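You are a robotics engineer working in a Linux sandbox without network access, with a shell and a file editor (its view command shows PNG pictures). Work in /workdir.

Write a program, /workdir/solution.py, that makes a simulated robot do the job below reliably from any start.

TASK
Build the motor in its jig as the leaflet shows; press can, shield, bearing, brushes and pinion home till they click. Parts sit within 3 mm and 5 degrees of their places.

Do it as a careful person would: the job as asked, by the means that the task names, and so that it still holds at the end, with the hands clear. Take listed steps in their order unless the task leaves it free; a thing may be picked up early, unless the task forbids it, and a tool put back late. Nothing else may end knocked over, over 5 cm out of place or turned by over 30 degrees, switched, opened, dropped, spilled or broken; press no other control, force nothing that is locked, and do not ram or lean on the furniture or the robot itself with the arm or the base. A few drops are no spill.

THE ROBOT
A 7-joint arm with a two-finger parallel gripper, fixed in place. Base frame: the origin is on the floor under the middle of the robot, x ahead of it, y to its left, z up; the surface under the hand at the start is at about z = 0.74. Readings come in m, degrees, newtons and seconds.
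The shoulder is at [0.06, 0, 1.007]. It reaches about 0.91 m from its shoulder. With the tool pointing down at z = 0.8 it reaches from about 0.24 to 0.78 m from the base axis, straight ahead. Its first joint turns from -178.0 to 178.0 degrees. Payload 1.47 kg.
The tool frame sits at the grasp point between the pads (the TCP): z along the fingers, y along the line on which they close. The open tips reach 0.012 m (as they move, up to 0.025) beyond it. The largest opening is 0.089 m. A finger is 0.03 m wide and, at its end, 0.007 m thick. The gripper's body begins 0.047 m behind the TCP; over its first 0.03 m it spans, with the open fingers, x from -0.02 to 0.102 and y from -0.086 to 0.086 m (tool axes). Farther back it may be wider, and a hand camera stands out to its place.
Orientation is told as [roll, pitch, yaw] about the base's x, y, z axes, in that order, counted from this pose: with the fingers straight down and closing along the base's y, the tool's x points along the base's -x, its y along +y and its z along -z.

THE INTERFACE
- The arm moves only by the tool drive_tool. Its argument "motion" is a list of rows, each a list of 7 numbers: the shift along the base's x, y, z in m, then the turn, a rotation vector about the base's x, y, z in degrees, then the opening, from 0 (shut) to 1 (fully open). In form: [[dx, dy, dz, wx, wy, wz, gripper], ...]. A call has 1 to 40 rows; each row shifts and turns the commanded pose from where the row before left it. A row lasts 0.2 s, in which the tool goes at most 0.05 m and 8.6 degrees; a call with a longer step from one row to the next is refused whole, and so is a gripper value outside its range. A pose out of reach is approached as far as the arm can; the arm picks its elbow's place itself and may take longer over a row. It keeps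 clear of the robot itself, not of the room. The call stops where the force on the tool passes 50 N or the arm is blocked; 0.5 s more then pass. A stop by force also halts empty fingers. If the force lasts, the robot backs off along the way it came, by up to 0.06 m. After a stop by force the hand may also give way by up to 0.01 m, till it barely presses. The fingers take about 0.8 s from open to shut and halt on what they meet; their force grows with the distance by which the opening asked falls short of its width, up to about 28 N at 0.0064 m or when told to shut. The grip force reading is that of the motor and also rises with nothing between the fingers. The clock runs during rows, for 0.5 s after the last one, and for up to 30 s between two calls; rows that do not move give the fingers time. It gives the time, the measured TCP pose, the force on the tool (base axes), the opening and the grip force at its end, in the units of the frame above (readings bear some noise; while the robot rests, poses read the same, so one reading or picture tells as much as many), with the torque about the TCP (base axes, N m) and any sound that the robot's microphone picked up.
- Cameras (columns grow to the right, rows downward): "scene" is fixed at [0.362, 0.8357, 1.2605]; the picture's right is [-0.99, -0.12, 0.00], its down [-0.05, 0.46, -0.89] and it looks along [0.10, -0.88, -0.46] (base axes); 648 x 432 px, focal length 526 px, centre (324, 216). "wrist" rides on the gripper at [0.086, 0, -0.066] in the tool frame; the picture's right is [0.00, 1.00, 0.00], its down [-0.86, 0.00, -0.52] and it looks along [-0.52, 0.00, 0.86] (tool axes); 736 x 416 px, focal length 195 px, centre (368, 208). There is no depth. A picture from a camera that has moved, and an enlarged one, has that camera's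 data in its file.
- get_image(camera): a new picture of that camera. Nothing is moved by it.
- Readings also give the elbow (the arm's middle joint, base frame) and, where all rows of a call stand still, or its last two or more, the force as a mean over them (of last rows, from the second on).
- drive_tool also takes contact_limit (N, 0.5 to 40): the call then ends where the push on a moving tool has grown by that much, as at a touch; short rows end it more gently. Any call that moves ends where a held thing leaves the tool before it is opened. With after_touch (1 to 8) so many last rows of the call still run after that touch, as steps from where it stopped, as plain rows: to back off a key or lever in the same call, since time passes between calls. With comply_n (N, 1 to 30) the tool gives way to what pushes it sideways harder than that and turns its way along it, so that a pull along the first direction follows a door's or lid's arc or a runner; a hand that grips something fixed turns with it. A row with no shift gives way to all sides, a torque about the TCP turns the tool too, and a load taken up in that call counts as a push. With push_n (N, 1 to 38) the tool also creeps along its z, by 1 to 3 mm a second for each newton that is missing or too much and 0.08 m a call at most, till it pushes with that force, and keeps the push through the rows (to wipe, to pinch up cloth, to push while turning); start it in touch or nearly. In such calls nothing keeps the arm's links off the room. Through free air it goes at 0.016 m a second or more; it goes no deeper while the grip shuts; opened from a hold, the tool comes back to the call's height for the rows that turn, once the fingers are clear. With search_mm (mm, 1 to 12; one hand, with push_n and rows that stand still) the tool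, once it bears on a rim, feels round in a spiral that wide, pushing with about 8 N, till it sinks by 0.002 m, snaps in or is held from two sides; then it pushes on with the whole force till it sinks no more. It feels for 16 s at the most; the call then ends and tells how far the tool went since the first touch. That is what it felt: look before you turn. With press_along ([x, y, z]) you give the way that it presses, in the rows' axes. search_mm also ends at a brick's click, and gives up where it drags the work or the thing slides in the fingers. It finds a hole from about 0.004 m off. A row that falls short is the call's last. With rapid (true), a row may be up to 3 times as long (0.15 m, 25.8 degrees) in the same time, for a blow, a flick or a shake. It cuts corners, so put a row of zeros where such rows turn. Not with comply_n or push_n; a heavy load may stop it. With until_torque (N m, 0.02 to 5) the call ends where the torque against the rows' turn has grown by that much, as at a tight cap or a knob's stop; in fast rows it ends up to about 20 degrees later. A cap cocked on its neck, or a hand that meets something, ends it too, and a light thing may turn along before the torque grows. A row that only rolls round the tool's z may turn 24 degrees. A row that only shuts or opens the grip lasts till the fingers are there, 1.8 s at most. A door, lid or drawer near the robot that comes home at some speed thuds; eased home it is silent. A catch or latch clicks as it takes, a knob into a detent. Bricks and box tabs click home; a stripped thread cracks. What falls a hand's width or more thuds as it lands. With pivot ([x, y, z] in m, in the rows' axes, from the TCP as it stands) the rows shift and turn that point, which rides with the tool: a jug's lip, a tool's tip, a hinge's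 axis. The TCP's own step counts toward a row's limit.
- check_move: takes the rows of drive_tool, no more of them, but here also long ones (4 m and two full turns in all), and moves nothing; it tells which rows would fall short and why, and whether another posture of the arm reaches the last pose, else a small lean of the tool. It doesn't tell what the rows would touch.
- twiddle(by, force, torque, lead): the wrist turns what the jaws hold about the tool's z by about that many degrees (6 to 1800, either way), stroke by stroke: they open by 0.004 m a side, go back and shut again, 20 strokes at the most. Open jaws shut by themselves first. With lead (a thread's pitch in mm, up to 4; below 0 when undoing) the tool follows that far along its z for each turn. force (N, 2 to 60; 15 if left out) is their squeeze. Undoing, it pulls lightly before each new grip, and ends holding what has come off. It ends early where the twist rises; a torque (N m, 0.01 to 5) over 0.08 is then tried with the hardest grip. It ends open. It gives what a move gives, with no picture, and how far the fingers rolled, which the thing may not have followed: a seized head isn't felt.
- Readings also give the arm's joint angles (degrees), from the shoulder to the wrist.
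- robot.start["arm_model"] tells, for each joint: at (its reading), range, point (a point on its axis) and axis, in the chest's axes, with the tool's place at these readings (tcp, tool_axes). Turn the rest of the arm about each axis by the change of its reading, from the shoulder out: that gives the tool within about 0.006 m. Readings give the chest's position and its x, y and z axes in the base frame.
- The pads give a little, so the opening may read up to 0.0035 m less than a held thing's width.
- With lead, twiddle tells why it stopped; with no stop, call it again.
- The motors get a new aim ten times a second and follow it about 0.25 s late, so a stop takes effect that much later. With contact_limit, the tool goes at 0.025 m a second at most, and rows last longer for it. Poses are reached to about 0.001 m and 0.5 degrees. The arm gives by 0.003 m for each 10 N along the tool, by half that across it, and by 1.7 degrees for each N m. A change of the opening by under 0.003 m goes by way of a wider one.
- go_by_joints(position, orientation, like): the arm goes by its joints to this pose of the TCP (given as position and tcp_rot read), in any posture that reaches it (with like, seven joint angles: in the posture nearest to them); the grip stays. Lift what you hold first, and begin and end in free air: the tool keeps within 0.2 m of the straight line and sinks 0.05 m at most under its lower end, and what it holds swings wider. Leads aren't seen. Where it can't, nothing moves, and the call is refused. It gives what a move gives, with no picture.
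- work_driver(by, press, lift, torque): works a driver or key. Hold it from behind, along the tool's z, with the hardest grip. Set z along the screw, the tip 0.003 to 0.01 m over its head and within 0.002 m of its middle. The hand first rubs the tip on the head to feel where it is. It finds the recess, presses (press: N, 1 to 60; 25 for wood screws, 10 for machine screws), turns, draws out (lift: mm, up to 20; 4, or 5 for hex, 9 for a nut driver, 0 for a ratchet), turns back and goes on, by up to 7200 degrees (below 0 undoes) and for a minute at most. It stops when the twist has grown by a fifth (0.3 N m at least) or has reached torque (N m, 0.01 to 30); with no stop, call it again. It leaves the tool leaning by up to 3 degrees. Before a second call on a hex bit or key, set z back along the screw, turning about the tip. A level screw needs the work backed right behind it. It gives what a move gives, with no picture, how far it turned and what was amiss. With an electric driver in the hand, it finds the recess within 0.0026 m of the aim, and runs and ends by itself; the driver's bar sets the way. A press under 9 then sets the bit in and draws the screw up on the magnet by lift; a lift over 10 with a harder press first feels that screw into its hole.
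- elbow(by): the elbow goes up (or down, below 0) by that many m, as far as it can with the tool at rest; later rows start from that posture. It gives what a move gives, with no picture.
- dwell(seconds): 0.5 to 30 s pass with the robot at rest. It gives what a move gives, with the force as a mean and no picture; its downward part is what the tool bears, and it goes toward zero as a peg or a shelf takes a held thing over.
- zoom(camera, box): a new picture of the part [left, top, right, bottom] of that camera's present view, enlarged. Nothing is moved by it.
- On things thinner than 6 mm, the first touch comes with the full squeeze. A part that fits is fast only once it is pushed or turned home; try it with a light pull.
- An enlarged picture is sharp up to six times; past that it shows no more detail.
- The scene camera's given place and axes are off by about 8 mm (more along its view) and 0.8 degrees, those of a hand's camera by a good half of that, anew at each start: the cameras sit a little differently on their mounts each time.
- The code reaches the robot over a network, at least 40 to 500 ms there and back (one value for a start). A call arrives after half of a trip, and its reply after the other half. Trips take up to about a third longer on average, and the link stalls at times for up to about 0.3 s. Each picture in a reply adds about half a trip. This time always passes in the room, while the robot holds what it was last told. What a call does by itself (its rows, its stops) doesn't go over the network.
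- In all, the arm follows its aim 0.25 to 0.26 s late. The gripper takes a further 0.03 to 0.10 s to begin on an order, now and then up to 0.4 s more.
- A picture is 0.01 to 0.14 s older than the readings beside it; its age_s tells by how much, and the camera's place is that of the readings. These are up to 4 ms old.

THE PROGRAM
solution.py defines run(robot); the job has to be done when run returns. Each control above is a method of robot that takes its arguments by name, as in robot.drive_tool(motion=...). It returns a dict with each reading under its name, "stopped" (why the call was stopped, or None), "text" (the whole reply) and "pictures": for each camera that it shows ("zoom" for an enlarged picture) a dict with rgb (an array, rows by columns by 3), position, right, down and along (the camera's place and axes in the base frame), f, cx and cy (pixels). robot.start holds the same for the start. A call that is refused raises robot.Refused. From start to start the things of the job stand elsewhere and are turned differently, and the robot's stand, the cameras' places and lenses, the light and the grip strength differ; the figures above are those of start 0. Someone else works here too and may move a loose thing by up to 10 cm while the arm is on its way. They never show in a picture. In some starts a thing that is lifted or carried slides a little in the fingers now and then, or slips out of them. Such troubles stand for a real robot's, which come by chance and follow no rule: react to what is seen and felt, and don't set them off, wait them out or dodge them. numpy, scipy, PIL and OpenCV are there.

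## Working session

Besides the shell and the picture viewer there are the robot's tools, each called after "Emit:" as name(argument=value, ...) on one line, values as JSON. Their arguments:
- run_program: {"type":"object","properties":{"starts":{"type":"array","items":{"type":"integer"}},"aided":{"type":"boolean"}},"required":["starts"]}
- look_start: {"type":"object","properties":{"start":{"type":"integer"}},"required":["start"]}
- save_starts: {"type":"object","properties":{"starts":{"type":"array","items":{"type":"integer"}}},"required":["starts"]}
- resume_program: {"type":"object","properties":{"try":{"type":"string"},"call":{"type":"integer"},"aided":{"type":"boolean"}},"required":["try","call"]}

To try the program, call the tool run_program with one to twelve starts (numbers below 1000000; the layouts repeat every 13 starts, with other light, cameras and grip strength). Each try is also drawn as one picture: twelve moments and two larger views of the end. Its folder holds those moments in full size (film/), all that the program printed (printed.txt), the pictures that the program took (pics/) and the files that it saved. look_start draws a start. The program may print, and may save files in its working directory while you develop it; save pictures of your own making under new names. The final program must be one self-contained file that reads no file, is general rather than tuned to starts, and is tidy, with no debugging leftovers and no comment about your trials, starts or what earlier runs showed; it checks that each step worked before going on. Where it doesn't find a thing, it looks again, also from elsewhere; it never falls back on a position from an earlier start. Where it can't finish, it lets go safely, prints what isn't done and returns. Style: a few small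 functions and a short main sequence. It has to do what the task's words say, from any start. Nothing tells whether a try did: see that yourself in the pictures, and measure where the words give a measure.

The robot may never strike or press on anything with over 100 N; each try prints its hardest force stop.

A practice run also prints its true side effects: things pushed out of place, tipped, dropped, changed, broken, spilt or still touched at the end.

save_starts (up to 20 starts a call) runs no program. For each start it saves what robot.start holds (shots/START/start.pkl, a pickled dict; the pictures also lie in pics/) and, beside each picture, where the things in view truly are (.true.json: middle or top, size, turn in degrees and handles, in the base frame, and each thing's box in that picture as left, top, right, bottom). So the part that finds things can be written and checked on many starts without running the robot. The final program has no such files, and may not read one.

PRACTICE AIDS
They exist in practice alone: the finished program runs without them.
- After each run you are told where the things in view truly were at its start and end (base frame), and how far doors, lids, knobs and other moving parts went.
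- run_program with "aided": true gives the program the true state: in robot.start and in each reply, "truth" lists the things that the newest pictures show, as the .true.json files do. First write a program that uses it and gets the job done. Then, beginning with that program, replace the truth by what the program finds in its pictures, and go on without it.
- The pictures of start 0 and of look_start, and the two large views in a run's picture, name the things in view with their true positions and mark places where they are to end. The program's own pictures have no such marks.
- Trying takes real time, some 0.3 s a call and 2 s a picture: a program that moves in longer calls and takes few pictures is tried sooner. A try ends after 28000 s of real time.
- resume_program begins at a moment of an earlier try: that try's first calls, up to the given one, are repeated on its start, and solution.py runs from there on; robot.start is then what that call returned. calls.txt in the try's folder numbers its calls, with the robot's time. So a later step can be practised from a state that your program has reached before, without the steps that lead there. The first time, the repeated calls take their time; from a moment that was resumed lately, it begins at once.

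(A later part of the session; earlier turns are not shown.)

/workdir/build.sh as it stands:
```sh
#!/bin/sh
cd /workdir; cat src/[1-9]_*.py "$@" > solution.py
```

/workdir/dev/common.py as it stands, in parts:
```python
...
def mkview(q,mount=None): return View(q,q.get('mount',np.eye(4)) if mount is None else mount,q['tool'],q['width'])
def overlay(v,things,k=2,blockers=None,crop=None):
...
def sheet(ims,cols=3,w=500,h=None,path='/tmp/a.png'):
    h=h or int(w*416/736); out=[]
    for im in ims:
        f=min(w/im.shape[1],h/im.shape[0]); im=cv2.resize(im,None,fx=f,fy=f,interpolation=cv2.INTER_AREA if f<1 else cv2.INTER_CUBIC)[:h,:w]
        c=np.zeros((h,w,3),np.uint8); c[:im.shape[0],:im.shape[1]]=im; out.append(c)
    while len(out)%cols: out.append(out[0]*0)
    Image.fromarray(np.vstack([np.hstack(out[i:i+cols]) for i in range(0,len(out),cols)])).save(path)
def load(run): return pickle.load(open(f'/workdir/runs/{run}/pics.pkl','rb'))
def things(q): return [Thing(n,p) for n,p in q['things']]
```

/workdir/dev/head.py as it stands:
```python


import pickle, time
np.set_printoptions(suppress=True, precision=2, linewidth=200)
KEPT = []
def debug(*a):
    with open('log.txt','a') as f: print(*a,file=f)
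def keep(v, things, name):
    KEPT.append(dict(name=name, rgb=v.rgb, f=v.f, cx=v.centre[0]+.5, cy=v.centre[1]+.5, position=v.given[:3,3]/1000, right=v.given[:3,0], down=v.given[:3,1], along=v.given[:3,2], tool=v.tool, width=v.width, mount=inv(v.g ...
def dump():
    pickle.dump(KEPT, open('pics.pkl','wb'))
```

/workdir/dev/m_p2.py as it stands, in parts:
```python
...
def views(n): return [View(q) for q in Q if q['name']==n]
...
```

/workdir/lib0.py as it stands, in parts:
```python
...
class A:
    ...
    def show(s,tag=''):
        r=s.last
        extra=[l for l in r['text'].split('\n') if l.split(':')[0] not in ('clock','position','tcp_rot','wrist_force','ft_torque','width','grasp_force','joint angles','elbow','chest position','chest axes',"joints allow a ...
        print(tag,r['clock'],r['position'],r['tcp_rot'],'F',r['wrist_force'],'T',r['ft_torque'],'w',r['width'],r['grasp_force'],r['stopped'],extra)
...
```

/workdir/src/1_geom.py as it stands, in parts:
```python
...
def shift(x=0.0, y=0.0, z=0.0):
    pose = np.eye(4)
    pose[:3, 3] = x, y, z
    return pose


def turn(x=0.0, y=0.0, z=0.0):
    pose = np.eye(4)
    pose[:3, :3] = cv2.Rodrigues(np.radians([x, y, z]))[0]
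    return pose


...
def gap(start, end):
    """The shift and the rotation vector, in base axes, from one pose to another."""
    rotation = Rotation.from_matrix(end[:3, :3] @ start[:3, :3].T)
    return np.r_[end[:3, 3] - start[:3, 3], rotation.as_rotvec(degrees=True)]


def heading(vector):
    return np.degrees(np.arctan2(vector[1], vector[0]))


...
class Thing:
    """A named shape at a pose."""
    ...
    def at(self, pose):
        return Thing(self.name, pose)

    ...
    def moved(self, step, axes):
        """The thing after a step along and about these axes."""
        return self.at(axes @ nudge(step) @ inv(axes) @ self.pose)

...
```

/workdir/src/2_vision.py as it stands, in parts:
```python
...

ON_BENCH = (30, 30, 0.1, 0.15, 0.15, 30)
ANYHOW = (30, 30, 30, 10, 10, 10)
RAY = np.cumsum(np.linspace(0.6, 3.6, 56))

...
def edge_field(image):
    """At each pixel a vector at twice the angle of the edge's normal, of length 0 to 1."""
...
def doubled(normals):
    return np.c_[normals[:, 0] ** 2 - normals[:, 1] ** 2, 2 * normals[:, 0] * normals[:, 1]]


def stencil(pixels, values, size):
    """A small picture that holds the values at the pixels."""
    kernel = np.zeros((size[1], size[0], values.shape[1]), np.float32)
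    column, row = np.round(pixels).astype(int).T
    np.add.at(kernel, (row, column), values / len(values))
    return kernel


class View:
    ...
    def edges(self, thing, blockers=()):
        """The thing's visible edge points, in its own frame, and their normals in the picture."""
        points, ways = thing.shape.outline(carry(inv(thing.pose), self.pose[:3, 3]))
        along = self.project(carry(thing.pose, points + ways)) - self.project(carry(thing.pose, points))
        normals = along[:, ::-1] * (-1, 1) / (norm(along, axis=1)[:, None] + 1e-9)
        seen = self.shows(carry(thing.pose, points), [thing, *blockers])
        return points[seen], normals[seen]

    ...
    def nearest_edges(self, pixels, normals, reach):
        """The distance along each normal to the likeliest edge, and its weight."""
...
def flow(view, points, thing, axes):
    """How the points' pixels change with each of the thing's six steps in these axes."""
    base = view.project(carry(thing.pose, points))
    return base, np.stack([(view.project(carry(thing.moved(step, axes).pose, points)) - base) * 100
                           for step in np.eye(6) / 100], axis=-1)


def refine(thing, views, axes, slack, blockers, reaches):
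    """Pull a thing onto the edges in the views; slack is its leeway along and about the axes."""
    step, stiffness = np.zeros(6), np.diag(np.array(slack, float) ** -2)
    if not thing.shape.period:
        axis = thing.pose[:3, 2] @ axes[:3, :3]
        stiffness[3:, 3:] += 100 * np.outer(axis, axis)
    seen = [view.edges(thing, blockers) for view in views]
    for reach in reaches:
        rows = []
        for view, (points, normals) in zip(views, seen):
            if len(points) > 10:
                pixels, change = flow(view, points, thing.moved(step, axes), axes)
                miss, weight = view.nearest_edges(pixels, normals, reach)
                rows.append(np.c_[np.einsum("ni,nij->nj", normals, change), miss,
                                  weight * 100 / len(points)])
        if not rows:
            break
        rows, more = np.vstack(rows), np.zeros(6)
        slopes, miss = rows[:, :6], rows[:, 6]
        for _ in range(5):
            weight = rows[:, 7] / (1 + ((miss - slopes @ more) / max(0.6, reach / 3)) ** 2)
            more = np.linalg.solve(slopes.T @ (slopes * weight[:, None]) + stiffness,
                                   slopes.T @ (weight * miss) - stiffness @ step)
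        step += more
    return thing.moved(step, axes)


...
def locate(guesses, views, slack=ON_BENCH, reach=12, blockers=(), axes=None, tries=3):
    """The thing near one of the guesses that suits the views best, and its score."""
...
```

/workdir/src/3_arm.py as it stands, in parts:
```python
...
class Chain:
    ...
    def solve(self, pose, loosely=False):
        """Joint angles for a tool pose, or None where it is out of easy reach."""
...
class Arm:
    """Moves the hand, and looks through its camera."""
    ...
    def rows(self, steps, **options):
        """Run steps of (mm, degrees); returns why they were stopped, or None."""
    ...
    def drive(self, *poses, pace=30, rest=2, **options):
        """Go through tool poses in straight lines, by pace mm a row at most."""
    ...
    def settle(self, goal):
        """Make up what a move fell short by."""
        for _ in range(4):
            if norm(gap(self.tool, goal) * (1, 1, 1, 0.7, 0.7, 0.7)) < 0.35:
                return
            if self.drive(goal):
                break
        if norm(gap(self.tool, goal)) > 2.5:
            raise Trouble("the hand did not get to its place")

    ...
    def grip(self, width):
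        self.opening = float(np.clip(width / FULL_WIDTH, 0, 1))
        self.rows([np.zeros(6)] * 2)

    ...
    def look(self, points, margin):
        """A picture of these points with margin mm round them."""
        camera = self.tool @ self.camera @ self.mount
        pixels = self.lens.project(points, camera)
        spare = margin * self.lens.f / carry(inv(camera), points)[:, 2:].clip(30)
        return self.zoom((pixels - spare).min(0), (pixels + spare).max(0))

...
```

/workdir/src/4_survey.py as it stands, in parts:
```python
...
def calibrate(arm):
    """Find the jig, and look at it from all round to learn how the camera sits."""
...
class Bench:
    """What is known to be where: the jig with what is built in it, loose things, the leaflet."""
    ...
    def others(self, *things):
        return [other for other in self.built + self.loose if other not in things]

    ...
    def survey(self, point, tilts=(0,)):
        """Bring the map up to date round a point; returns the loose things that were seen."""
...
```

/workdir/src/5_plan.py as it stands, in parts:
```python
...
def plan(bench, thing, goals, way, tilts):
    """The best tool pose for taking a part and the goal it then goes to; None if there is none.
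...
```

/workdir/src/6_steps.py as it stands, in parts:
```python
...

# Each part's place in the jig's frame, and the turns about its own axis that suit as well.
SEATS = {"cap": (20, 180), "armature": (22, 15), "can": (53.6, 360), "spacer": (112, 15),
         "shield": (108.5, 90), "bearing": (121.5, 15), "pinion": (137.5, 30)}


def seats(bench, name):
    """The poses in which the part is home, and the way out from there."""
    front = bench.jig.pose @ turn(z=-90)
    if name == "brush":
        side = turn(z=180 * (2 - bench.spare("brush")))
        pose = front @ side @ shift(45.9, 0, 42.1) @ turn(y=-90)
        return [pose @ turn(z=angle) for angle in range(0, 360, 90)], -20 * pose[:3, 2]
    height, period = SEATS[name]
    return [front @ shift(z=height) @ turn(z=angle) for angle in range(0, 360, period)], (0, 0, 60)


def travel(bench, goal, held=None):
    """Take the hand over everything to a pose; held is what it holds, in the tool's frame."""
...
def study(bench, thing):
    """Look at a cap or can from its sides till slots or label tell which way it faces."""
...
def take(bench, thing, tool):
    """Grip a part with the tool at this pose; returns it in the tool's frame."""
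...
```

```bash
cd /workdir && python3 - <<'E'
s=open('src/6_steps.py').read()
s=s.replace('''# Each part's place in the jig's frame, and the turns about its own axis that suit as well.
SEATS = {"cap": (20, 180), "armature": (22, 15), "can": (53.6, 360), "spacer": (112, 15),
         "shield": (108.5, 90), "bearing": (121.5, 15), "pinion": (137.5, 30)}
''','''# Each part's height in the jig, the turn that leaves it as good, and the length of its way in.
SEATS = {"cap": (20, 180, 15), "armature": (22, 15, 44), "can": (53.6, 360, 105),
         "spacer": (112, 15, 46), "shield": (108.5, 90, 50), "bearing": (121.5, 15, 37),
         "pinion": (137.5, 30, 21)}
IN_HAND = (2, 0.3, 2, 0.5, 3, 2)
''')
s=s.replace('''    height, period = SEATS[name]
    return [front @ shift(z=height) @ turn(z=angle) for angle in range(0, 360, period)], (0, 0, 60)''','''    height, period, way = SEATS[name]
    poses = [front @ shift(z=height) @ turn(z=angle) for angle in range(0, 360, period)]
    return poses, np.array([0.0, 0.0, way])''')
open('src/6_steps.py','w').write(s)
E
cat >> dev/head.py <<'E'
class Counted:
    def __init__(s, robot, n=0): s.r=robot; s.n=n; s.start=robot.start; s.Refused=robot.Refused
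    def __getattr__(s, k):
        if k in('r','n'): raise AttributeError(k)
        def f(**a):
            out=getattr(s.r,k)(**a); s.n+=1
            if out.get('stopped'): debug(f'   [{s.n}] STOP',out['stopped'][:150])
            for l in out.get('text','').split('\n'):
                if any(w in l.lower() for w in('sound','click','thud')): debug(f'   [{s.n}] SOUND',l,[ (k,v) for k,v in out.items() if 'sound' in k])
            return out
        return f
def save_state(b, tag):
    r=b.arm.robot
    st=dict(n=r.n,jig=b.jig.pose,built=[(t.name,t.pose) for t in b.built[1:]],loose=[(t.name,t.pose) for t in b.loose],walls=b.walls,mount=b.arm.mount,camera=b.arm.camera,start={k:v for k,v in b.start0.items()},opening=b.arm.opening)
    pickle.dump(st,open(f'state_{tag}.pkl','wb')); debug('STATE',tag,r.n)
def load_state(robot, path):
    st=pickle.load(open(path,'rb')); r=Counted(robot,st['n']); now=robot.start; r.start=st['start']
    arm=Arm(r); arm.reading=now; arm.mount=st['mount']; arm.camera=st['camera']; arm.opening=st['opening']
    if 'position' not in now: arm.rows([np.zeros(6)])
    b=Bench(arm,Thing('jig',st['jig'])); b.built+=[Thing(*t) for t in st['built']]; b.loose=[Thing(*t) for t in st['loose']]; b.walls=st['walls']; b.start0=st['start']
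    return b
def fresh(robot):
    arm=Arm(Counted(robot)); b=Bench(arm,calibrate(arm)); b.start0=robot.start
    debug('jig',gap(np.eye(4),b.jig.pose))
    for p in b.spots[:4]: b.survey(p)
    save_state(b,'survey'); return b
def F(arm): return np.array(arm.reading['wrist_force'])
E
cat > dev/x_common.py <<'E'

TILTS={'armature':(45,40,50),'brush':(12,)}
MATE={'cap':'jig','armature':'cap','brush':'cap','can':'armature','spacer':'armature','shield':'armature','bearing':'armature','pinion':'armature'}
def fetch(b,name):
    t=[t for t in b.loose if t.name==name][0]
    t=[t for t in b.survey(t.middle) if t.name==name][0]
    if name in('cap','can'): study(b,t)
    G,way=seats(b,name)
    tool,goal=plan(b,t,lambda h:G,way,TILTS.get(name,(0,15,30,45)))
    held=take(b,t,tool)
    return held,goal,way
def sight(b,held,mate,tag):
    arm=b.arm; part=held.at(arm.tool@held.pose)
    view=arm.look(np.vstack([part.skin,part.skin-(0,0,25)]),8)
    f,s=locate([part],[view],IN_HAND,reach=4,blockers=b.built,axes=arm.tool@shift(*held.middle))
    m,s2=locate([mate],[view],(2,2,.5,1.5,1.5,2) if mate.name=='armature' else (2,2,.3,.2,.2,2),reach=3,blockers=[f]+b.others(mate),axes=mate.pose)
    keep(view,[f,m],tag)
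    h=held.at(inv(arm.tool)@f.pose)
    debug(tag,held.name,round(s,2),gap(held.pose,h.pose),mate.name,round(s2,2),gap(mate.pose,m.pose))
    return h,m
def creep(b,held,goal,way,limit,step=1.0,beyond=4):
    """small steps with force log"""
    arm=b.arm; u=-np.array(way)/norm(way); f0=F(arm)
    for k in range(40):
        st=arm.rows([np.r_[u*step,0,0,0]]+[np.zeros(6)]*2)
        e=gap(goal,arm.tool@held.pose); f=np.array(arm.reading.get('mean force',F(arm)))-f0
        debug('  creep',e,f,round(arm.width,1))
        if st or -f@u>limit or e[:3]@u>beyond or norm(f)>limit+10: break
E
cat > dev/tail_x.py <<'E'

def run(robot):
    try:
        b=fresh(robot); arm=b.arm
        for name in ('cap','armature'):
            held,goal,way=fetch(b,name)
            mate=[t for t in b.built if t.name==MATE[name]][0]
            hover=shift(*way)@goal@inv(held.pose)
            travel(b,hover,held); debug('hover',gap(hover,arm.tool),arm.reading['joint angles'],arm.chain.solve(hover)); arm.settle(hover); debug('settled',gap(hover,arm.tool))
            held,m=sight(b,held,mate,'hover')
            goal=m.pose@inv(mate.pose)@goal
            arm.settle(shift(*way)@goal@inv(held.pose))
            arm.drive(shift(z=5)@goal@inv(held.pose),pace=5,contact_limit=6)
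            debug('in',gap(goal,arm.tool@held.pose),F(arm))
            creep(b,held,goal,way,20)
            held,m=sight(b,held,mate,'home')
            part=held.at(arm.tool@held.pose)
            arm.grip(WIDTHS[name]+PLAY); b.built.append(part)
            arm.drive(shift(z=50)@arm.tool)
            v=arm.look(part.skin,10); part.pose=locate([part],[v],(3,3,3,2,2,3),reach=4,blockers=b.others(part))[0].pose; keep(v,[part],'after')
            debug('after',gap(goal,part.pose))
            arm.drive(shift(z=120)@arm.tool)
            save_state(b,name)
    finally: dump()
E
./build.sh dev/head.py dev/x_common.py dev/tail_x.py; python3 -c "import solution"
```

```text
(no output)
```

Emit:
run_program(starts=[1])

```text
start 1: the program ran to its end; ended at 203 s after 139 calls; force stops 0; side effects: none; picture: runs/011_start1/film.png
truly, at the start (base frame, m): brush end cap middle [0.457, 0.281, 0.76], turned -123.0 degrees; wound armature middle [0.662, 0.245, 0.759], turned -165.0 degrees; brass spacer middle [0.506, -0.155, 0.745], turned 3.0 degrees; motor can middle [0.425, 0.067, 0.77], turned 136.0 degrees; front shield middle [0.675, 0.088, 0.749], turned -140.0 degrees; front bearing middle [0.381, 0.174, 0.745], turned -145.0 degrees; brush cartridge middle [0.607, 0.007, 0.747], turned 13.0 degrees; brush cartridge middle [0.586, -0.087, 0.747], turned -2.0 degrees; motor pinion middle [0.547, 0.045, 0.748], turned 100.0 degrees
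truly, at the end (base frame, m): brush end cap middle [0.54, 0.15, 0.78], turned 90.0 degrees; wound armature middle [0.54, 0.149, 0.827], turned -47.0 degrees; brass spacer middle [0.506, -0.155, 0.745], turned 3.0 degrees; motor can middle [0.425, 0.067, 0.77], turned 136.0 degrees; front shield middle [0.675, 0.088, 0.749], turned -140.0 degrees; front bearing middle [0.381, 0.174, 0.745], turned -145.0 degrees; brush cartridge middle [0.607, 0.007, 0.747], turned 13.0 degrees; brush cartridge middle [0.586, -0.087, 0.747], turned -2.0 degrees; motor pinion middle [0.547, 0.045, 0.748], turned 100.0 degrees; armature stand middle [0.54, 0.385, 0.756], turned -90.0 degrees; leaflet middle [0.899, 0.017, 0.873], turned -86.0 degrees
```

```bash
cd /workdir && grep -v '  id ' $(ls -d runs/* | tail -1)/log.txt
```

```text
jig [539.47 149.96 739.61   0.     0.     0.11]
STATE survey 46
study cap 82 0.84 [132.02 114.  ]
pregrasp cap 0.76 [ 0.18  0.26 -0.    0.08 -0.04  0.12]
down [-0.08 -0.18  0.21  0.11  0.16  0.13]
settled [-0.08 -0.18  0.21  0.11  0.16  0.13]
grip 56.0 28.0 [0.02 0.22 0.41 0.2  0.1  0.13] [-0.6, -0.7, -0.3]
hover [-0.13  0.12 -0.21  0.23  0.23 -0.04] [27.5, 19.8, -10.4, 120.6, 5.6, 40.2, 13.2] [ 17.43  19.37   0.   120.71  -0.26  39.83  17.38]
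settled [-0.23  0.52  0.59 -0.07 -0.17 -0.04]
hover cap 0.67 [-0.65 -0.22 -0.5  -0.08 -0.2  -0.48] jig 0.83 [-0.14  0.06  0.46 -0.08  0.07 -0.03]
in [ 0.43  0.52  4.73 -0.08 -0.04 -0.03] [-0.3 -0.9 -2.4]
  creep [ 0.49  0.52  4.32 -0.08 -0.14 -0.03] [-0.39  0.74  0.44] 56.0
  creep [ 0.33  0.47  4.23  0.02 -0.04  0.07] [-2.34  1.26  2.48] 56.0
  creep [ 0.23  0.42  2.03 -0.08 -0.04 -0.03] [ 0.17  0.82 -0.13] 56.0
  creep [ 0.23  0.42  0.33 -0.08 -0.04 -0.03] [-0.07  0.93 -0.25] 56.0
  creep [ 0.03 -0.18  0.13 -0.08 -0.04 -0.03] [0.2  1.52 1.45] 56.0
  creep [-0.02 -0.18  0.13 -0.08  0.06 -0.03] [0.54 1.18 2.31] 56.0
  creep [-0.02 -0.18  0.13 -0.08  0.06 -0.03] [-0.16  0.56  5.08] 56.0
  creep [-0.02 -0.08  0.13 -0.08  0.06 -0.03] [-1.31  0.57  7.39] 56.0
  creep [ 0.08 -0.08  0.13 -0.08  0.06 -0.03] [-0.64 -0.24  8.28] 56.0
  creep [ 0.08 -0.08  0.03 -0.08  0.06 -0.03] [-1.49 -0.54 10.8 ] 56.0
  creep [ 0.13 -0.08  0.03 -0.08 -0.04 -0.03] [-2.39 -0.89 12.09] 56.0
  creep [ 0.33  0.02  0.03 -0.08 -0.04 -0.03] [-4.54 -0.96 14.52] 56.0
  creep [ 0.33  0.02  0.03 -0.08 -0.04 -0.03] [-4.72 -1.79 16.54] 56.0
  creep [ 0.39  0.12  0.02 -0.08 -0.14 -0.03] [-5.74 -2.   18.42] 56.0
  creep [ 0.39  0.12 -0.08 -0.08 -0.14 -0.03] [-7.02 -2.5  20.09] 56.0
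home cap 0.67 [ 0.11  0.17 -0.08  0.05 -0.25 -0.  ] jig 0.81 [ 0.18  0.08  0.42 -0.04  0.06 -0.05]
after [ 0.24 -0.11 -0.13 -0.01  0.02 -0.44]
STATE cap 92
pregrasp armature 0.45 [ 0.66  0.33 -0.09  0.03  0.01 -0.04]
down [ 0.4   0.19  0.06  0.08 -0.05 -0.15]
settled [-1.1  -0.01 -0.64  0.08 -0.05 -0.15]
grip 37.3 27.4 [-1.    0.29 -0.54  0.2  -0.09  0.42] [0.5, 1.4, 1.1]
hover [ 0.17 -0.06 -0.01 -0.15 -0.63 -0.13] [22.4, 53.6, 6.2, 55.0, -19.0, 114.5, -17.6] [ 25.52  53.98   0.    54.3  -15.23 114.45 -20.34]
settled [ 0.17 -0.06  0.19 -0.16 -0.22 -0.11]
hover armature 0.47 [ 0.22 -0.21 -0.14 -0.26 -0.77  0.27] cap 0.75 [-0.35 -0.24 -0.07  0.01  0.01  0.26]
in [0.41 0.09 5.27 0.21 0.25 0.03] [-1.4  1.2 -4.6]
  creep [0.12 0.29 4.56 0.06 0.1  0.14] [0.46 0.05 1.25] 37.3
  creep [0.38 0.03 3.46 0.01 0.05 0.11] [ 1.55 -0.17  1.1 ] 37.3
  creep [ 0.08  0.18  2.83  0.21 -0.04  0.05] [1.77 0.94 1.06] 37.3
  creep [ 0.18 -0.18  1.46  0.16  0.2   0.1 ] [0.69 1.43 0.84] 37.3
  creep [0.11 0.1  0.56 0.06 0.1  0.04] [ 1.19 -0.15  1.13] 37.3
  creep [0.1  0.03 0.5  0.02 0.34 0.1 ] [-0.31  0.58  4.1 ] 37.3
  creep [ 0.22  0.04  0.52 -0.05  0.41  0.1 ] [-1.3   1.07  7.64] 37.3
  creep [ 0.22  0.11  0.48 -0.01  0.17  0.04] [0.36 0.59 9.37] 37.3
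  creep [ 0.22  0.11  0.48 -0.01  0.17  0.04] [0.07 1.01 9.86] 37.3
  creep [ 0.29  0.03  0.48 -0.06  0.12  0.11] [ 0.24  0.98 11.36] 37.3
  creep [ 0.3   0.04  0.5  -0.13  0.19  0.11] [-1.08  0.57 15.53] 37.3
  creep [ 0.4   0.04  0.5  -0.13  0.19  0.11] [-0.81  0.67 15.62] 37.3
  creep [ 0.69  0.46  0.5  -0.13  0.19  0.01] [-0.98  0.41 17.58] 37.3
  creep [ 0.87  0.39  0.52 -0.25  0.21  0.09] [-2.21 -0.18 19.18] 37.3
  creep [ 0.96  0.48  0.5  -0.18  0.14  0.09] [-1.99  0.89 21.49] 37.3
home armature 0.35 [ 3.43 -3.09 -3.57  0.21  2.08 -0.23] cap 0.6 [-0.45 -0.78  0.21  0.1  -0.03  0.35]
after [ 3.95  4.23  2.13  2.73 -2.15  0.1 ]
STATE armature 139
```

```bash
cd /workdir && cat > dev/show.py <<'E'
exec(open('/workdir/dev/common.py').read())
# show.py run names(comma) [first] [count] [cols]
run=sys.argv[1]; names=sys.argv[2].split(','); a=int(sys.argv[3]) if len(sys.argv)>3 else 0; n=int(sys.argv[4]) if len(sys.argv)>4 else 12
cols=int(sys.argv[5]) if len(sys.argv)>5 else 3
Q=[q for q in load(run) if q['name'] in names]; print(len(Q)); Q=Q[a:][:n]
sheet([overlay(mkview(q),things(q),2) for q in Q],cols,1500//cols,int(1500//cols*.66))
E
python3 dev/show.py 011_start1 pregrasp,hover,home,after 0 9
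```

```text
8
```

View /tmp/a.png

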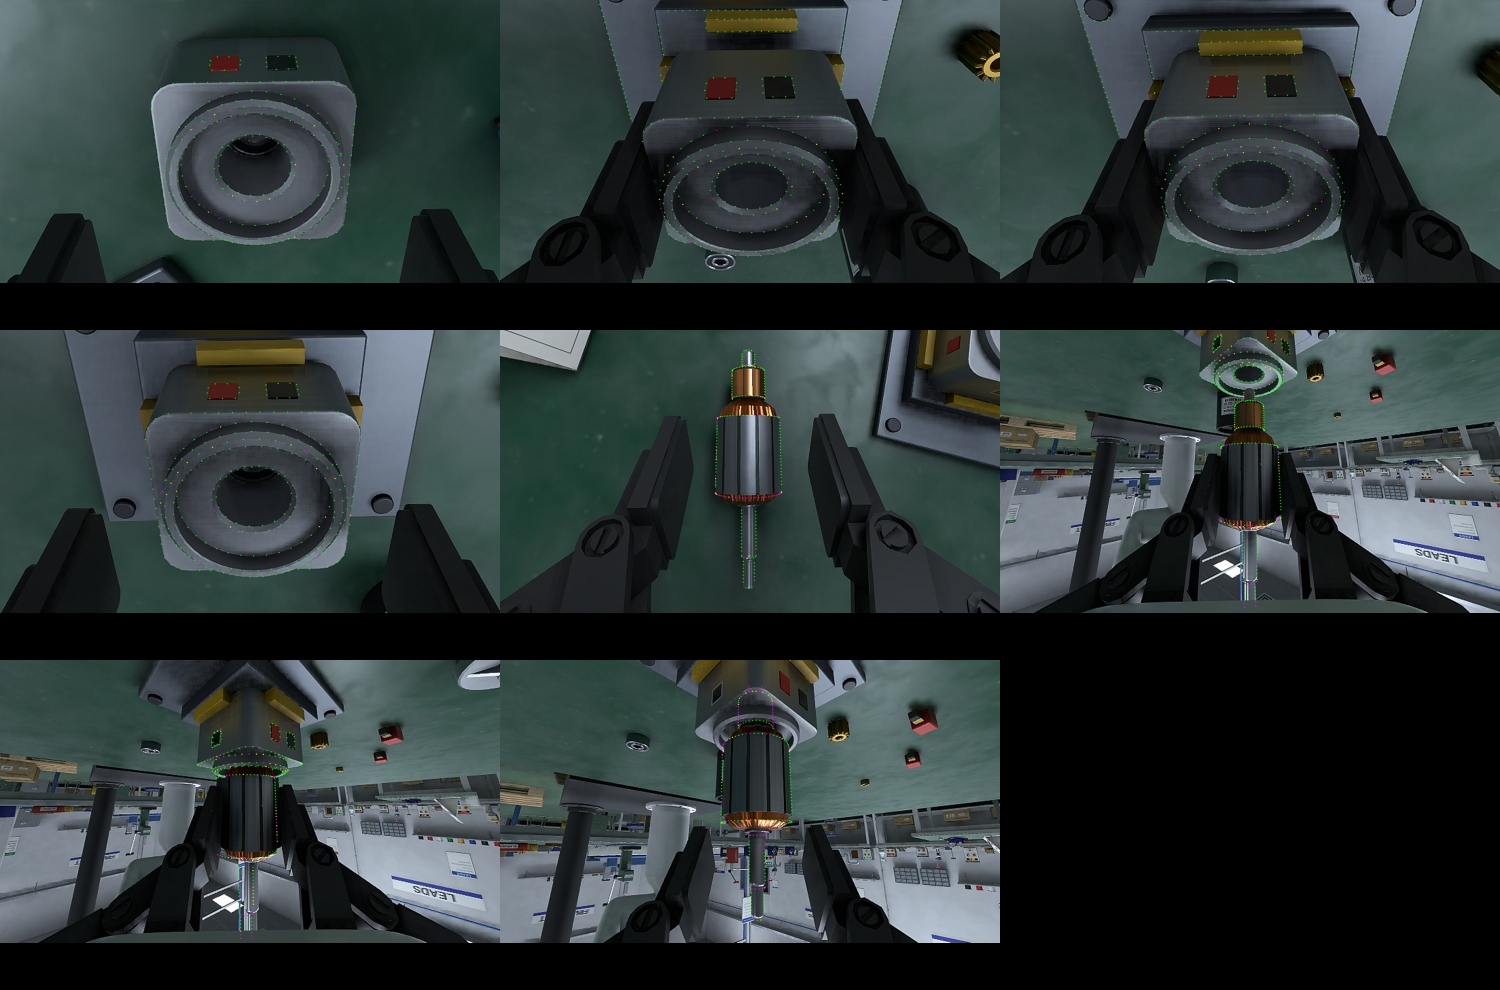

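```bash
cd /workdir && python3 - <<'E'
v=open('src/2_vision.py').read()
v=v[:v.index('def refine(')]+'''def refine(guess, step, views, axes, slack, blockers, reaches):
    """Improve a step that takes a guess onto the edges in the views."""
    stiffness = np.diag(slack ** -2)
    if not guess.shape.period:
        axis = guess.pose[:3, 2] @ axes[:3, :3]
        stiffness[3:, 3:] += 100 * np.outer(axis, axis)
    seen = [view.edges(guess.moved(step, axes), blockers) for view in views]
    for reach in reaches:
        rows = [np.zeros((0, 8))]
        for view, (points, normals) in zip(views, seen):
            if len(points) > 10:
                pixels, change = flow(view, points, guess.moved(step, axes), axes)
                miss, weight = view.nearest_edges(pixels, normals, reach)
                rows.append(np.c_[np.einsum("ni,nij->nj", normals, change), miss,
                                  weight * 30 / len(points)])
        rows, more = np.vstack(rows), np.zeros(6)
        slopes, miss = rows[:, :6], rows[:, 6]
        for _ in range(5):
            weight = rows[:, 7] / (1 + ((miss - slopes @ more) / max(0.6, reach / 3)) ** 2)
            more = np.linalg.solve(slopes.T @ (slopes * weight[:, None]) + stiffness,
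                                   slopes.T @ (weight * miss) - stiffness @ step)
        step = step + more
    return step


def score(thing, views, blockers=()):
    support = np.concatenate([view.support(thing, blockers) for view in views])
    return support.sum() / max(len(support), 40)


def slide(guesses, view, axes, slack, reach, blockers):
    """For each guess the shift, up to reach mm, at which its edges suit best; the best come first."""
    pixel = view.f / norm(guesses[0].middle - view.pose[:3, 3])
    scale = min(1.0, 110 / (pixel * guesses[0].shape.size))
    span = int(reach * pixel * scale) + 1
    small = cv2.resize(view.smooth, None, fx=scale, fy=scale, interpolation=cv2.INTER_AREA)
    field = cv2.copyMakeBorder(cv2.GaussianBlur(edge_field(small), (0, 0), 0.7),
                               *[span + 2] * 4, cv2.BORDER_CONSTANT)
    offsets = np.mgrid[-span:span + 1, -span:span + 1].T.reshape(-1, 2) / scale
    ranked = []
    for guess in guesses:
        points, normals = view.edges(guess, blockers)
        if len(points) < 15:
            continue
        pixels, change = flow(view, points, guess, axes)
        pixels = (pixels + 0.5) * scale + span + 1.5
        low, high = pixels.min(0).astype(int), pixels.max(0).astype(int) + 2
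        patch = field[low[1] - span:high[1] + span, low[0] - span:high[0] + span]
        fits = cv2.matchTemplate(patch, stencil(pixels - low, doubled(normals), high - low), cv2.TM_CCORR)
        strains = offsets @ np.linalg.pinv(change.mean(0)[:, :3] * slack[:3]).T
        fits = fits.ravel() - STRAIN * (strains ** 2).sum(1)
        ranked.append((fits.max(), guess, np.r_[strains[fits.argmax()] * slack[:3], 0, 0, 0]))
    return [entry[1:] for entry in sorted(ranked, key=lambda entry: -entry[0])]


def locate(guesses, views, slack=ON_BENCH, reach=12, blockers=(), axes=None):
    """The thing near one of the guesses that suits the views best, and its score.

    slack is the thing's likely leeway along and about the axes, by default upright ones.
    """
    axes, slack = shift(*guesses[0].middle) if axes is None else axes, np.array(slack, float)
    starts = slide(guesses, views[0], axes, slack, reach, blockers)[:3]
    results = [(0.0, guesses[0], 0.0)]
    for guess, step in starts + [(guesses[0], np.zeros(6))] * (len(guesses) == 1):
        for reaches in (7, 5, 4), (4, 3, 2, 1.5):
            step = refine(guess, step, views, axes, slack, blockers, reaches)
        thing = guess.moved(step, axes)
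        fit = score(thing, views, blockers)
        results.append((fit - STRAIN * ((step / slack) ** 2).sum(), thing, fit))
    return max(results, key=lambda result: result[0])[1:]
'''
v=v.replace("ANYHOW = (30, 30, 30, 10, 10, 10)\n","STRAIN = 0.004\n")
v=v.replace("ON_BENCH = (30, 30, 0.1, 0.15, 0.15, 30)","ON_BENCH = (50, 50, 0.3, 0.2, 0.2, 30)")
open('src/2_vision.py','w').write(v)
a=open('src/3_arm.py').read()
a=a.replace('''        for _ in range(4):
            if norm(gap(self.tool, goal) * (1, 1, 1, 0.7, 0.7, 0.7)) < 0.35:''','''        for _ in range(3):
            if norm(gap(self.tool, goal) * (1, 1, 1, 0.7, 0.7, 0.7)) < 0.7:''')
open('src/3_arm.py','w').write(a)
E
cat > dev/tail_x.py <<'E'

def run(robot):
    try:
        b=load_state(robot,'/workdir/runs/011_start1/state_armature.pkl'); arm=b.arm
        b.built[-1].pose=b.built[-2].pose@shift(z=2.3)
        for name in ('brush','brush'):
            held,goal,way=fetch(b,name)
            mate=[t for t in b.built if t.name==MATE[name]][0]
            hover=shift(*way)@goal@inv(held.pose)
            travel(b,hover,held); debug('hover',gap(hover,arm.tool),arm.reading['joint angles'],arm.chain.solve(hover)); arm.settle(hover); debug('settled',gap(hover,arm.tool))
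            held,m=sight(b,held,mate,'hover')
            goal=m.pose@inv(b.jig.pose@shift(z=20)@turn(z=heading((inv(b.jig.pose)@m.pose)[:,0])//1*0+90*round(heading((inv(b.jig.pose)@m.pose)[:,0])/90)))@goal
            arm.settle(shift(*way)@goal@inv(held.pose))
            arm.drive(shift(*way*.3)@goal@inv(held.pose),pace=3,contact_limit=5)
            debug('in',gap(goal,arm.tool@held.pose),F(arm))
            creep(b,held,goal,way,22,1.0,2)
            held,m=sight(b,held,mate,'home')
            part=held.at(arm.tool@held.pose)
            arm.grip(WIDTHS[name]+PLAY); b.built.append(part)
            arm.drive(shift(*way)@arm.tool,shift(*way+(0,0,25))@arm.tool)
            v=arm.look(part.skin,10); part.pose=locate([part],[v],(3,3,3,2,2,3),reach=4,blockers=b.others(part))[0].pose; keep(v,[part],'after')
            debug('after',gap(goal,part.pose))
            arm.drive(shift(z=130)@arm.tool)
            save_state(b,name)
    finally: dump()
E
./build.sh dev/head.py dev/x_common.py dev/tail_x.py; python3 -c "import solution"; tail -2 runs/011_start1/calls.txt
```

```text
138 200.9 s zoom
139 203.3 s drive_tool
```

Emit:
resume_program(try="011_start1", call=139)

```text
start 1: the program crashed; ended at 214 s after 6 calls; force stops 0; side effects: none; picture: runs/012_start1/film.png
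truly, at the start (base frame, m): brush end cap middle [0.457, 0.281, 0.76], turned -123.0 degrees; wound armature middle [0.662, 0.245, 0.759], turned -165.0 degrees; brass spacer middle [0.506, -0.155, 0.745], turned 3.0 degrees; motor can middle [0.425, 0.067, 0.77], turned 136.0 degrees; front shield middle [0.675, 0.088, 0.749], turned -140.0 degrees; front bearing middle [0.381, 0.174, 0.745], turned -145.0 degrees; brush cartridge middle [0.607, 0.007, 0.747], turned 13.0 degrees; brush cartridge middle [0.586, -0.087, 0.747], turned -2.0 degrees; motor pinion middle [0.547, 0.045, 0.748], turned 100.0 degrees
truly, at the end (base frame, m): brush end cap middle [0.54, 0.15, 0.78], turned 90.0 degrees; wound armature middle [0.54, 0.149, 0.827], turned -47.0 degrees; brass spacer middle [0.506, -0.155, 0.745], turned 3.0 degrees; motor can middle [0.425, 0.067, 0.77], turned 136.0 degrees; front shield middle [0.675, 0.088, 0.749], turned -140.0 degrees; front bearing middle [0.381, 0.174, 0.745], turned -145.0 degrees; brush cartridge middle [0.607, 0.007, 0.747], turned 13.0 degrees; brush cartridge middle [0.579, -0.016, 0.747], turned -4.0 degrees; motor pinion middle [0.547, 0.045, 0.748], turned 100.0 degrees; leaflet middle [0.899, 0.017, 0.873], turned -86.0 degrees
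Traceback (most recent call last):
  File "solution.py", line 1093, in run
    held,goal,way=fetch(b,name)
                  ~~~~~^^^^^^^^
  File "solution.py", line 1068, in fetch
    held=take(b,t,tool)
  File "solution.py", line 1005, in take
    raise Trouble(f"the {thing.name} is no longer where it was")
<run_path>.Trouble: the brush is no longer where it was
```

```bash
cd /workdir && ls -d runs/* | tail -1; grep -v '  id ' $(ls -d runs/* | tail -1)/log.txt
```

```text
runs/012_start1
pregrasp brush 0.0 [0. 0. 0. 0. 0. 0.]
```

```bash
cd /workdir && python3 - <<'E'
s=open('dev/x_common.py').read()
s=s.replace('def fetch(b,name):','''def fetch(b,name):
    for k in range(3):
        try: return fetch1(b,name)
        except Trouble as t: debug('TROUBLE',t); b.arm.drive(shift(z=150)@b.arm.tool)
def fetch1(b,name):''')
s=s.replace("    t=[t for t in b.survey(t.middle) if t.name==name][0]","    b.arm.grip(89); t=[t for t in b.survey(t.middle) if t.name==name][0]")
open('dev/x_common.py','w').write(s)
E
./build.sh dev/head.py dev/x_common.py dev/tail_x.py
```

```text
(no output)
```

Emit:
resume_program(try="011_start1", call=139)

```text
start 1: the program crashed; ended at 225 s after 14 calls; force stops 0; side effects: none; picture: runs/013_start1/film.png
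truly, at the start (base frame, m): brush end cap middle [0.457, 0.281, 0.76], turned -123.0 degrees; wound armature middle [0.662, 0.245, 0.759], turned -165.0 degrees; brass spacer middle [0.506, -0.155, 0.745], turned 3.0 degrees; motor can middle [0.425, 0.067, 0.77], turned 136.0 degrees; front shield middle [0.675, 0.088, 0.749], turned -140.0 degrees; front bearing middle [0.381, 0.174, 0.745], turned -145.0 degrees; brush cartridge middle [0.607, 0.007, 0.747], turned 13.0 degrees; brush cartridge middle [0.586, -0.087, 0.747], turned -2.0 degrees; motor pinion middle [0.547, 0.045, 0.748], turned 100.0 degrees
truly, at the end (base frame, m): brush end cap middle [0.54, 0.15, 0.78], turned 90.0 degrees; wound armature middle [0.54, 0.149, 0.827], turned -47.0 degrees; brass spacer middle [0.506, -0.155, 0.745], turned 3.0 degrees; motor can middle [0.425, 0.067, 0.77], turned 136.0 degrees; front shield middle [0.675, 0.088, 0.749], turned -140.0 degrees; front bearing middle [0.381, 0.174, 0.745], turned -145.0 degrees; brush cartridge middle [0.607, 0.007, 0.747], turned 13.0 degrees; brush cartridge middle [0.579, -0.016, 0.747], turned -4.0 degrees; motor pinion middle [0.547, 0.045, 0.748], turned 100.0 degrees; leaflet middle [0.899, 0.017, 0.873], turned -86.0 degrees
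Traceback (most recent call last):
  File "solution.py", line 1097, in run
    held,goal,way=fetch(b,name)
                  ~~~~~^^^^^^^^
  File "solution.py", line 1064, in fetch
    try: return fetch1(b,name)
                ~~~~~~^^^^^^^^
  File "solution.py", line 1071, in fetch1
    tool,goal=plan(b,t,lambda h:G,way,TILTS.get(name,(0,15,30,45)))
    ^^^^^^^^^
TypeError: cannot unpack non-iterable NoneType object
```

```bash
cd /workdir && ls -d runs/* | tail -1; grep -v '  id ' $(ls -d runs/* | tail -1)/log.txt
```

```text
runs/013_start1
pregrasp brush 0.01 [ 0.01  0.32  0.    0.   -0.    0.  ]
TROUBLE the brush is no longer where it was
```

```bash
cd /workdir && python3 - <<'E'
s=open('dev/x_common.py').read()
a=s.index("    b.arm.grip(89)"); c=s.index("    held=take")
s=s[:a]+'''    b.arm.grip(89); G,way=seats(b,name)
    for t in [t for t in b.survey(t.middle) if t.name==name]:
        if name in('cap','can'): study(b,t)
        p=plan(b,t,lambda h:G,way,TILTS.get(name,(0,15,30,45)))
        if p: break
    tool,goal=p
'''+s[c:]
open('dev/x_common.py','w').write(s)
E
./build.sh dev/head.py dev/x_common.py dev/tail_x.py
```

```text
(no output)
```

Emit:
resume_program(try="011_start1", call=139)

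```text
start 1: the program crashed; ended at 302 s after 61 calls; force stops 0; side effects: none; picture: runs/014_start1/film.png
truly, at the start (base frame, m): brush end cap middle [0.457, 0.281, 0.76], turned -123.0 degrees; wound armature middle [0.662, 0.245, 0.759], turned -165.0 degrees; brass spacer middle [0.506, -0.155, 0.745], turned 3.0 degrees; motor can middle [0.425, 0.067, 0.77], turned 136.0 degrees; front shield middle [0.675, 0.088, 0.749], turned -140.0 degrees; front bearing middle [0.381, 0.174, 0.745], turned -145.0 degrees; brush cartridge middle [0.607, 0.007, 0.747], turned 13.0 degrees; brush cartridge middle [0.586, -0.087, 0.747], turned -2.0 degrees; motor pinion middle [0.547, 0.045, 0.748], turned 100.0 degrees
truly, at the end (base frame, m): brush end cap middle [0.54, 0.15, 0.78], turned 90.0 degrees; wound armature middle [0.54, 0.15, 0.827], turned -47.0 degrees; brass spacer middle [0.506, -0.155, 0.745], turned 3.0 degrees; motor can middle [0.425, 0.067, 0.77], turned 136.0 degrees; front shield middle [0.675, 0.088, 0.749], turned -140.0 degrees; front bearing middle [0.381, 0.174, 0.745], turned -145.0 degrees; brush cartridge middle [0.634, 0.11, 0.747], turned -22.0 degrees; brush cartridge middle [0.523, 0.052, 0.747], turned 68.0 degrees; motor pinion middle [0.547, 0.044, 0.748], turned 99.0 degrees; armature stand middle [0.54, 0.385, 0.756], turned -90.0 degrees; leaflet middle [0.899, 0.017, 0.873], turned -86.0 degrees
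Traceback (most recent call last):
  File "solution.py", line 1102, in run
    travel(b,hover,held); debug('hover',gap(hover,arm.tool),arm.reading['joint angles'],arm.chain.solve(hover)); arm.settle(hover); debug('settled',gap(hover,arm.tool))
    ~~~~~~^^^^^^^^^^^^^^
  File "solution.py", line 959, in travel
    raise Trouble(f"a move was {stopped}")
<run_path>.Trouble: a move was stopped in row 29: the held thing left the tool; the commanded pose is now the measured one
```

```bash
cd /workdir && ls -d runs/* | tail -1; grep -v '  id ' $(ls -d runs/* | tail -1)/log.txt
```

```text
runs/014_start1
pregrasp brush 0.0 [0. 0. 0. 0. 0. 0.]
TROUBLE the brush is no longer where it was
pregrasp brush 0.68 [ 0.59  0.73 -0.06 -0.04  0.01 -0.76]
down [-0.54 -0.48  1.11  0.02 -0.3   0.27]
settled [ 0.06  0.32 -0.09  0.02 -0.3  -0.23]
grip 15.2 27.2 [ 0.06  0.32  0.01  0.12 -0.31 -0.23] [-0.3, -0.4, 0.1]
hover [-0.41  0.25 -0.27 -0.24  0.29  0.02] [1.6, 17.0, 4.4, 125.5, 17.3, 37.5, 82.1] [  5.98  16.89   0.   125.63  19.85  37.55  80.26]
settled [-0.41  0.25 -0.27 -0.24  0.29  0.02]
hover brush 0.68 [ 1.63 -0.11 -1.66 -0.01  0.11 -0.25] cap 0.2 [ 0.31 -0.45 -0.1   0.02  0.    0.1 ]
   [166] STOP stopped in row 5: the force on the tool changed by as much as was asked; the commanded pose now lies on the row's line, as far along as the tool got
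in [  0.57 -13.59  -0.17  -0.2   -0.13  -0.13] [-0.5 -0.3 -0.2]
  creep [  0.47 -13.53  -0.18  -0.3   -0.13  -0.23] [ 0.59 -2.31  0.06] 15.2
  creep [  0.37 -13.47  -0.18  -0.4   -0.13  -0.33] [ 0.47 -3.94  0.1 ] 15.2
  creep [  0.44 -13.36  -0.18  -0.4   -0.03  -0.31] [-0.06 -5.06  0.44] 15.2
  creep [  0.64 -13.36  -0.28  -0.4   -0.03  -0.31] [ 0.25 -5.36  0.38] 15.2
  creep [  0.64 -13.3   -0.28  -0.5   -0.03  -0.41] [-0.16 -6.71  0.79] 15.2
  creep [  0.74 -13.24  -0.38  -0.6   -0.02  -0.61] [-0.42 -8.59  0.69] 15.2
  creep [  0.64 -13.18  -0.58  -0.7   -0.02  -0.71] [ -0.2  -10.36   0.65] 15.2
  creep [  0.94 -13.21  -0.69  -0.8   -0.02  -0.71] [ -1.14 -11.53   0.75] 15.2
  creep [  1.04 -13.21  -0.79  -0.8   -0.02  -0.81] [ -0.06 -12.31   0.91] 15.2
  creep [  1.04 -13.21  -0.89  -0.8   -0.02  -0.81] [  0.07 -12.26   0.17] 15.2
  creep [  0.98 -13.15  -0.89  -0.9   -0.12  -0.83] [  0.15 -13.98   0.96] 15.2
  creep [  1.18 -12.79   0.11  -1.    -0.11  -0.93] [  0.12 -15.52   1.06] 15.2
  creep [  1.24 -12.82   0.01  -1.1   -0.01  -0.91] [ -0.55 -17.04   1.47] 15.2
  creep [  1.24 -12.76   0.01  -1.2   -0.01  -1.01] [ -1.   -18.68   1.8 ] 15.2
  creep [  1.34 -12.76  -0.09  -1.2   -0.01  -1.01] [ -0.98 -19.22   1.32] 15.2
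  creep [  1.24 -12.79   0.11  -1.3   -0.01  -1.11] [ -0.89 -21.11   1.98] 14.9
  creep [  1.21 -12.99  -0.6   -1.29   0.09  -1.09] [ -2.96 -22.59   3.06] 14.9
home brush 0.65 [-0.09  0.36  0.03  0.09 -0.22  0.83] cap 0.08 [ 0.  0. -0.  0.  0.  0.]
after [  0.23 -13.35  -0.44  -1.98  -0.44  -2.08]
STATE brush 188
pregrasp brush 0.7 [ 0.48  0.85 -0.04 -0.03 -0.02 -0.67]
down [-0.06 -0.7   0.21 -0.19  0.07  0.12]
settled [-0.26  0.6   0.01 -0.19  0.07  0.12]
grip 15.0 28.0 [-0.26  0.5  -0.09  0.29 -0.22  0.03] [-0.4, 0.4, -0.6]
   [200] STOP stopped in row 29: the held thing left the tool; the commanded pose is now the measured one
```

```bash
cd /workdir && python3 dev/show.py 014_start1 pregrasp,hover,home,after 1 4 2
```

```text
6
```

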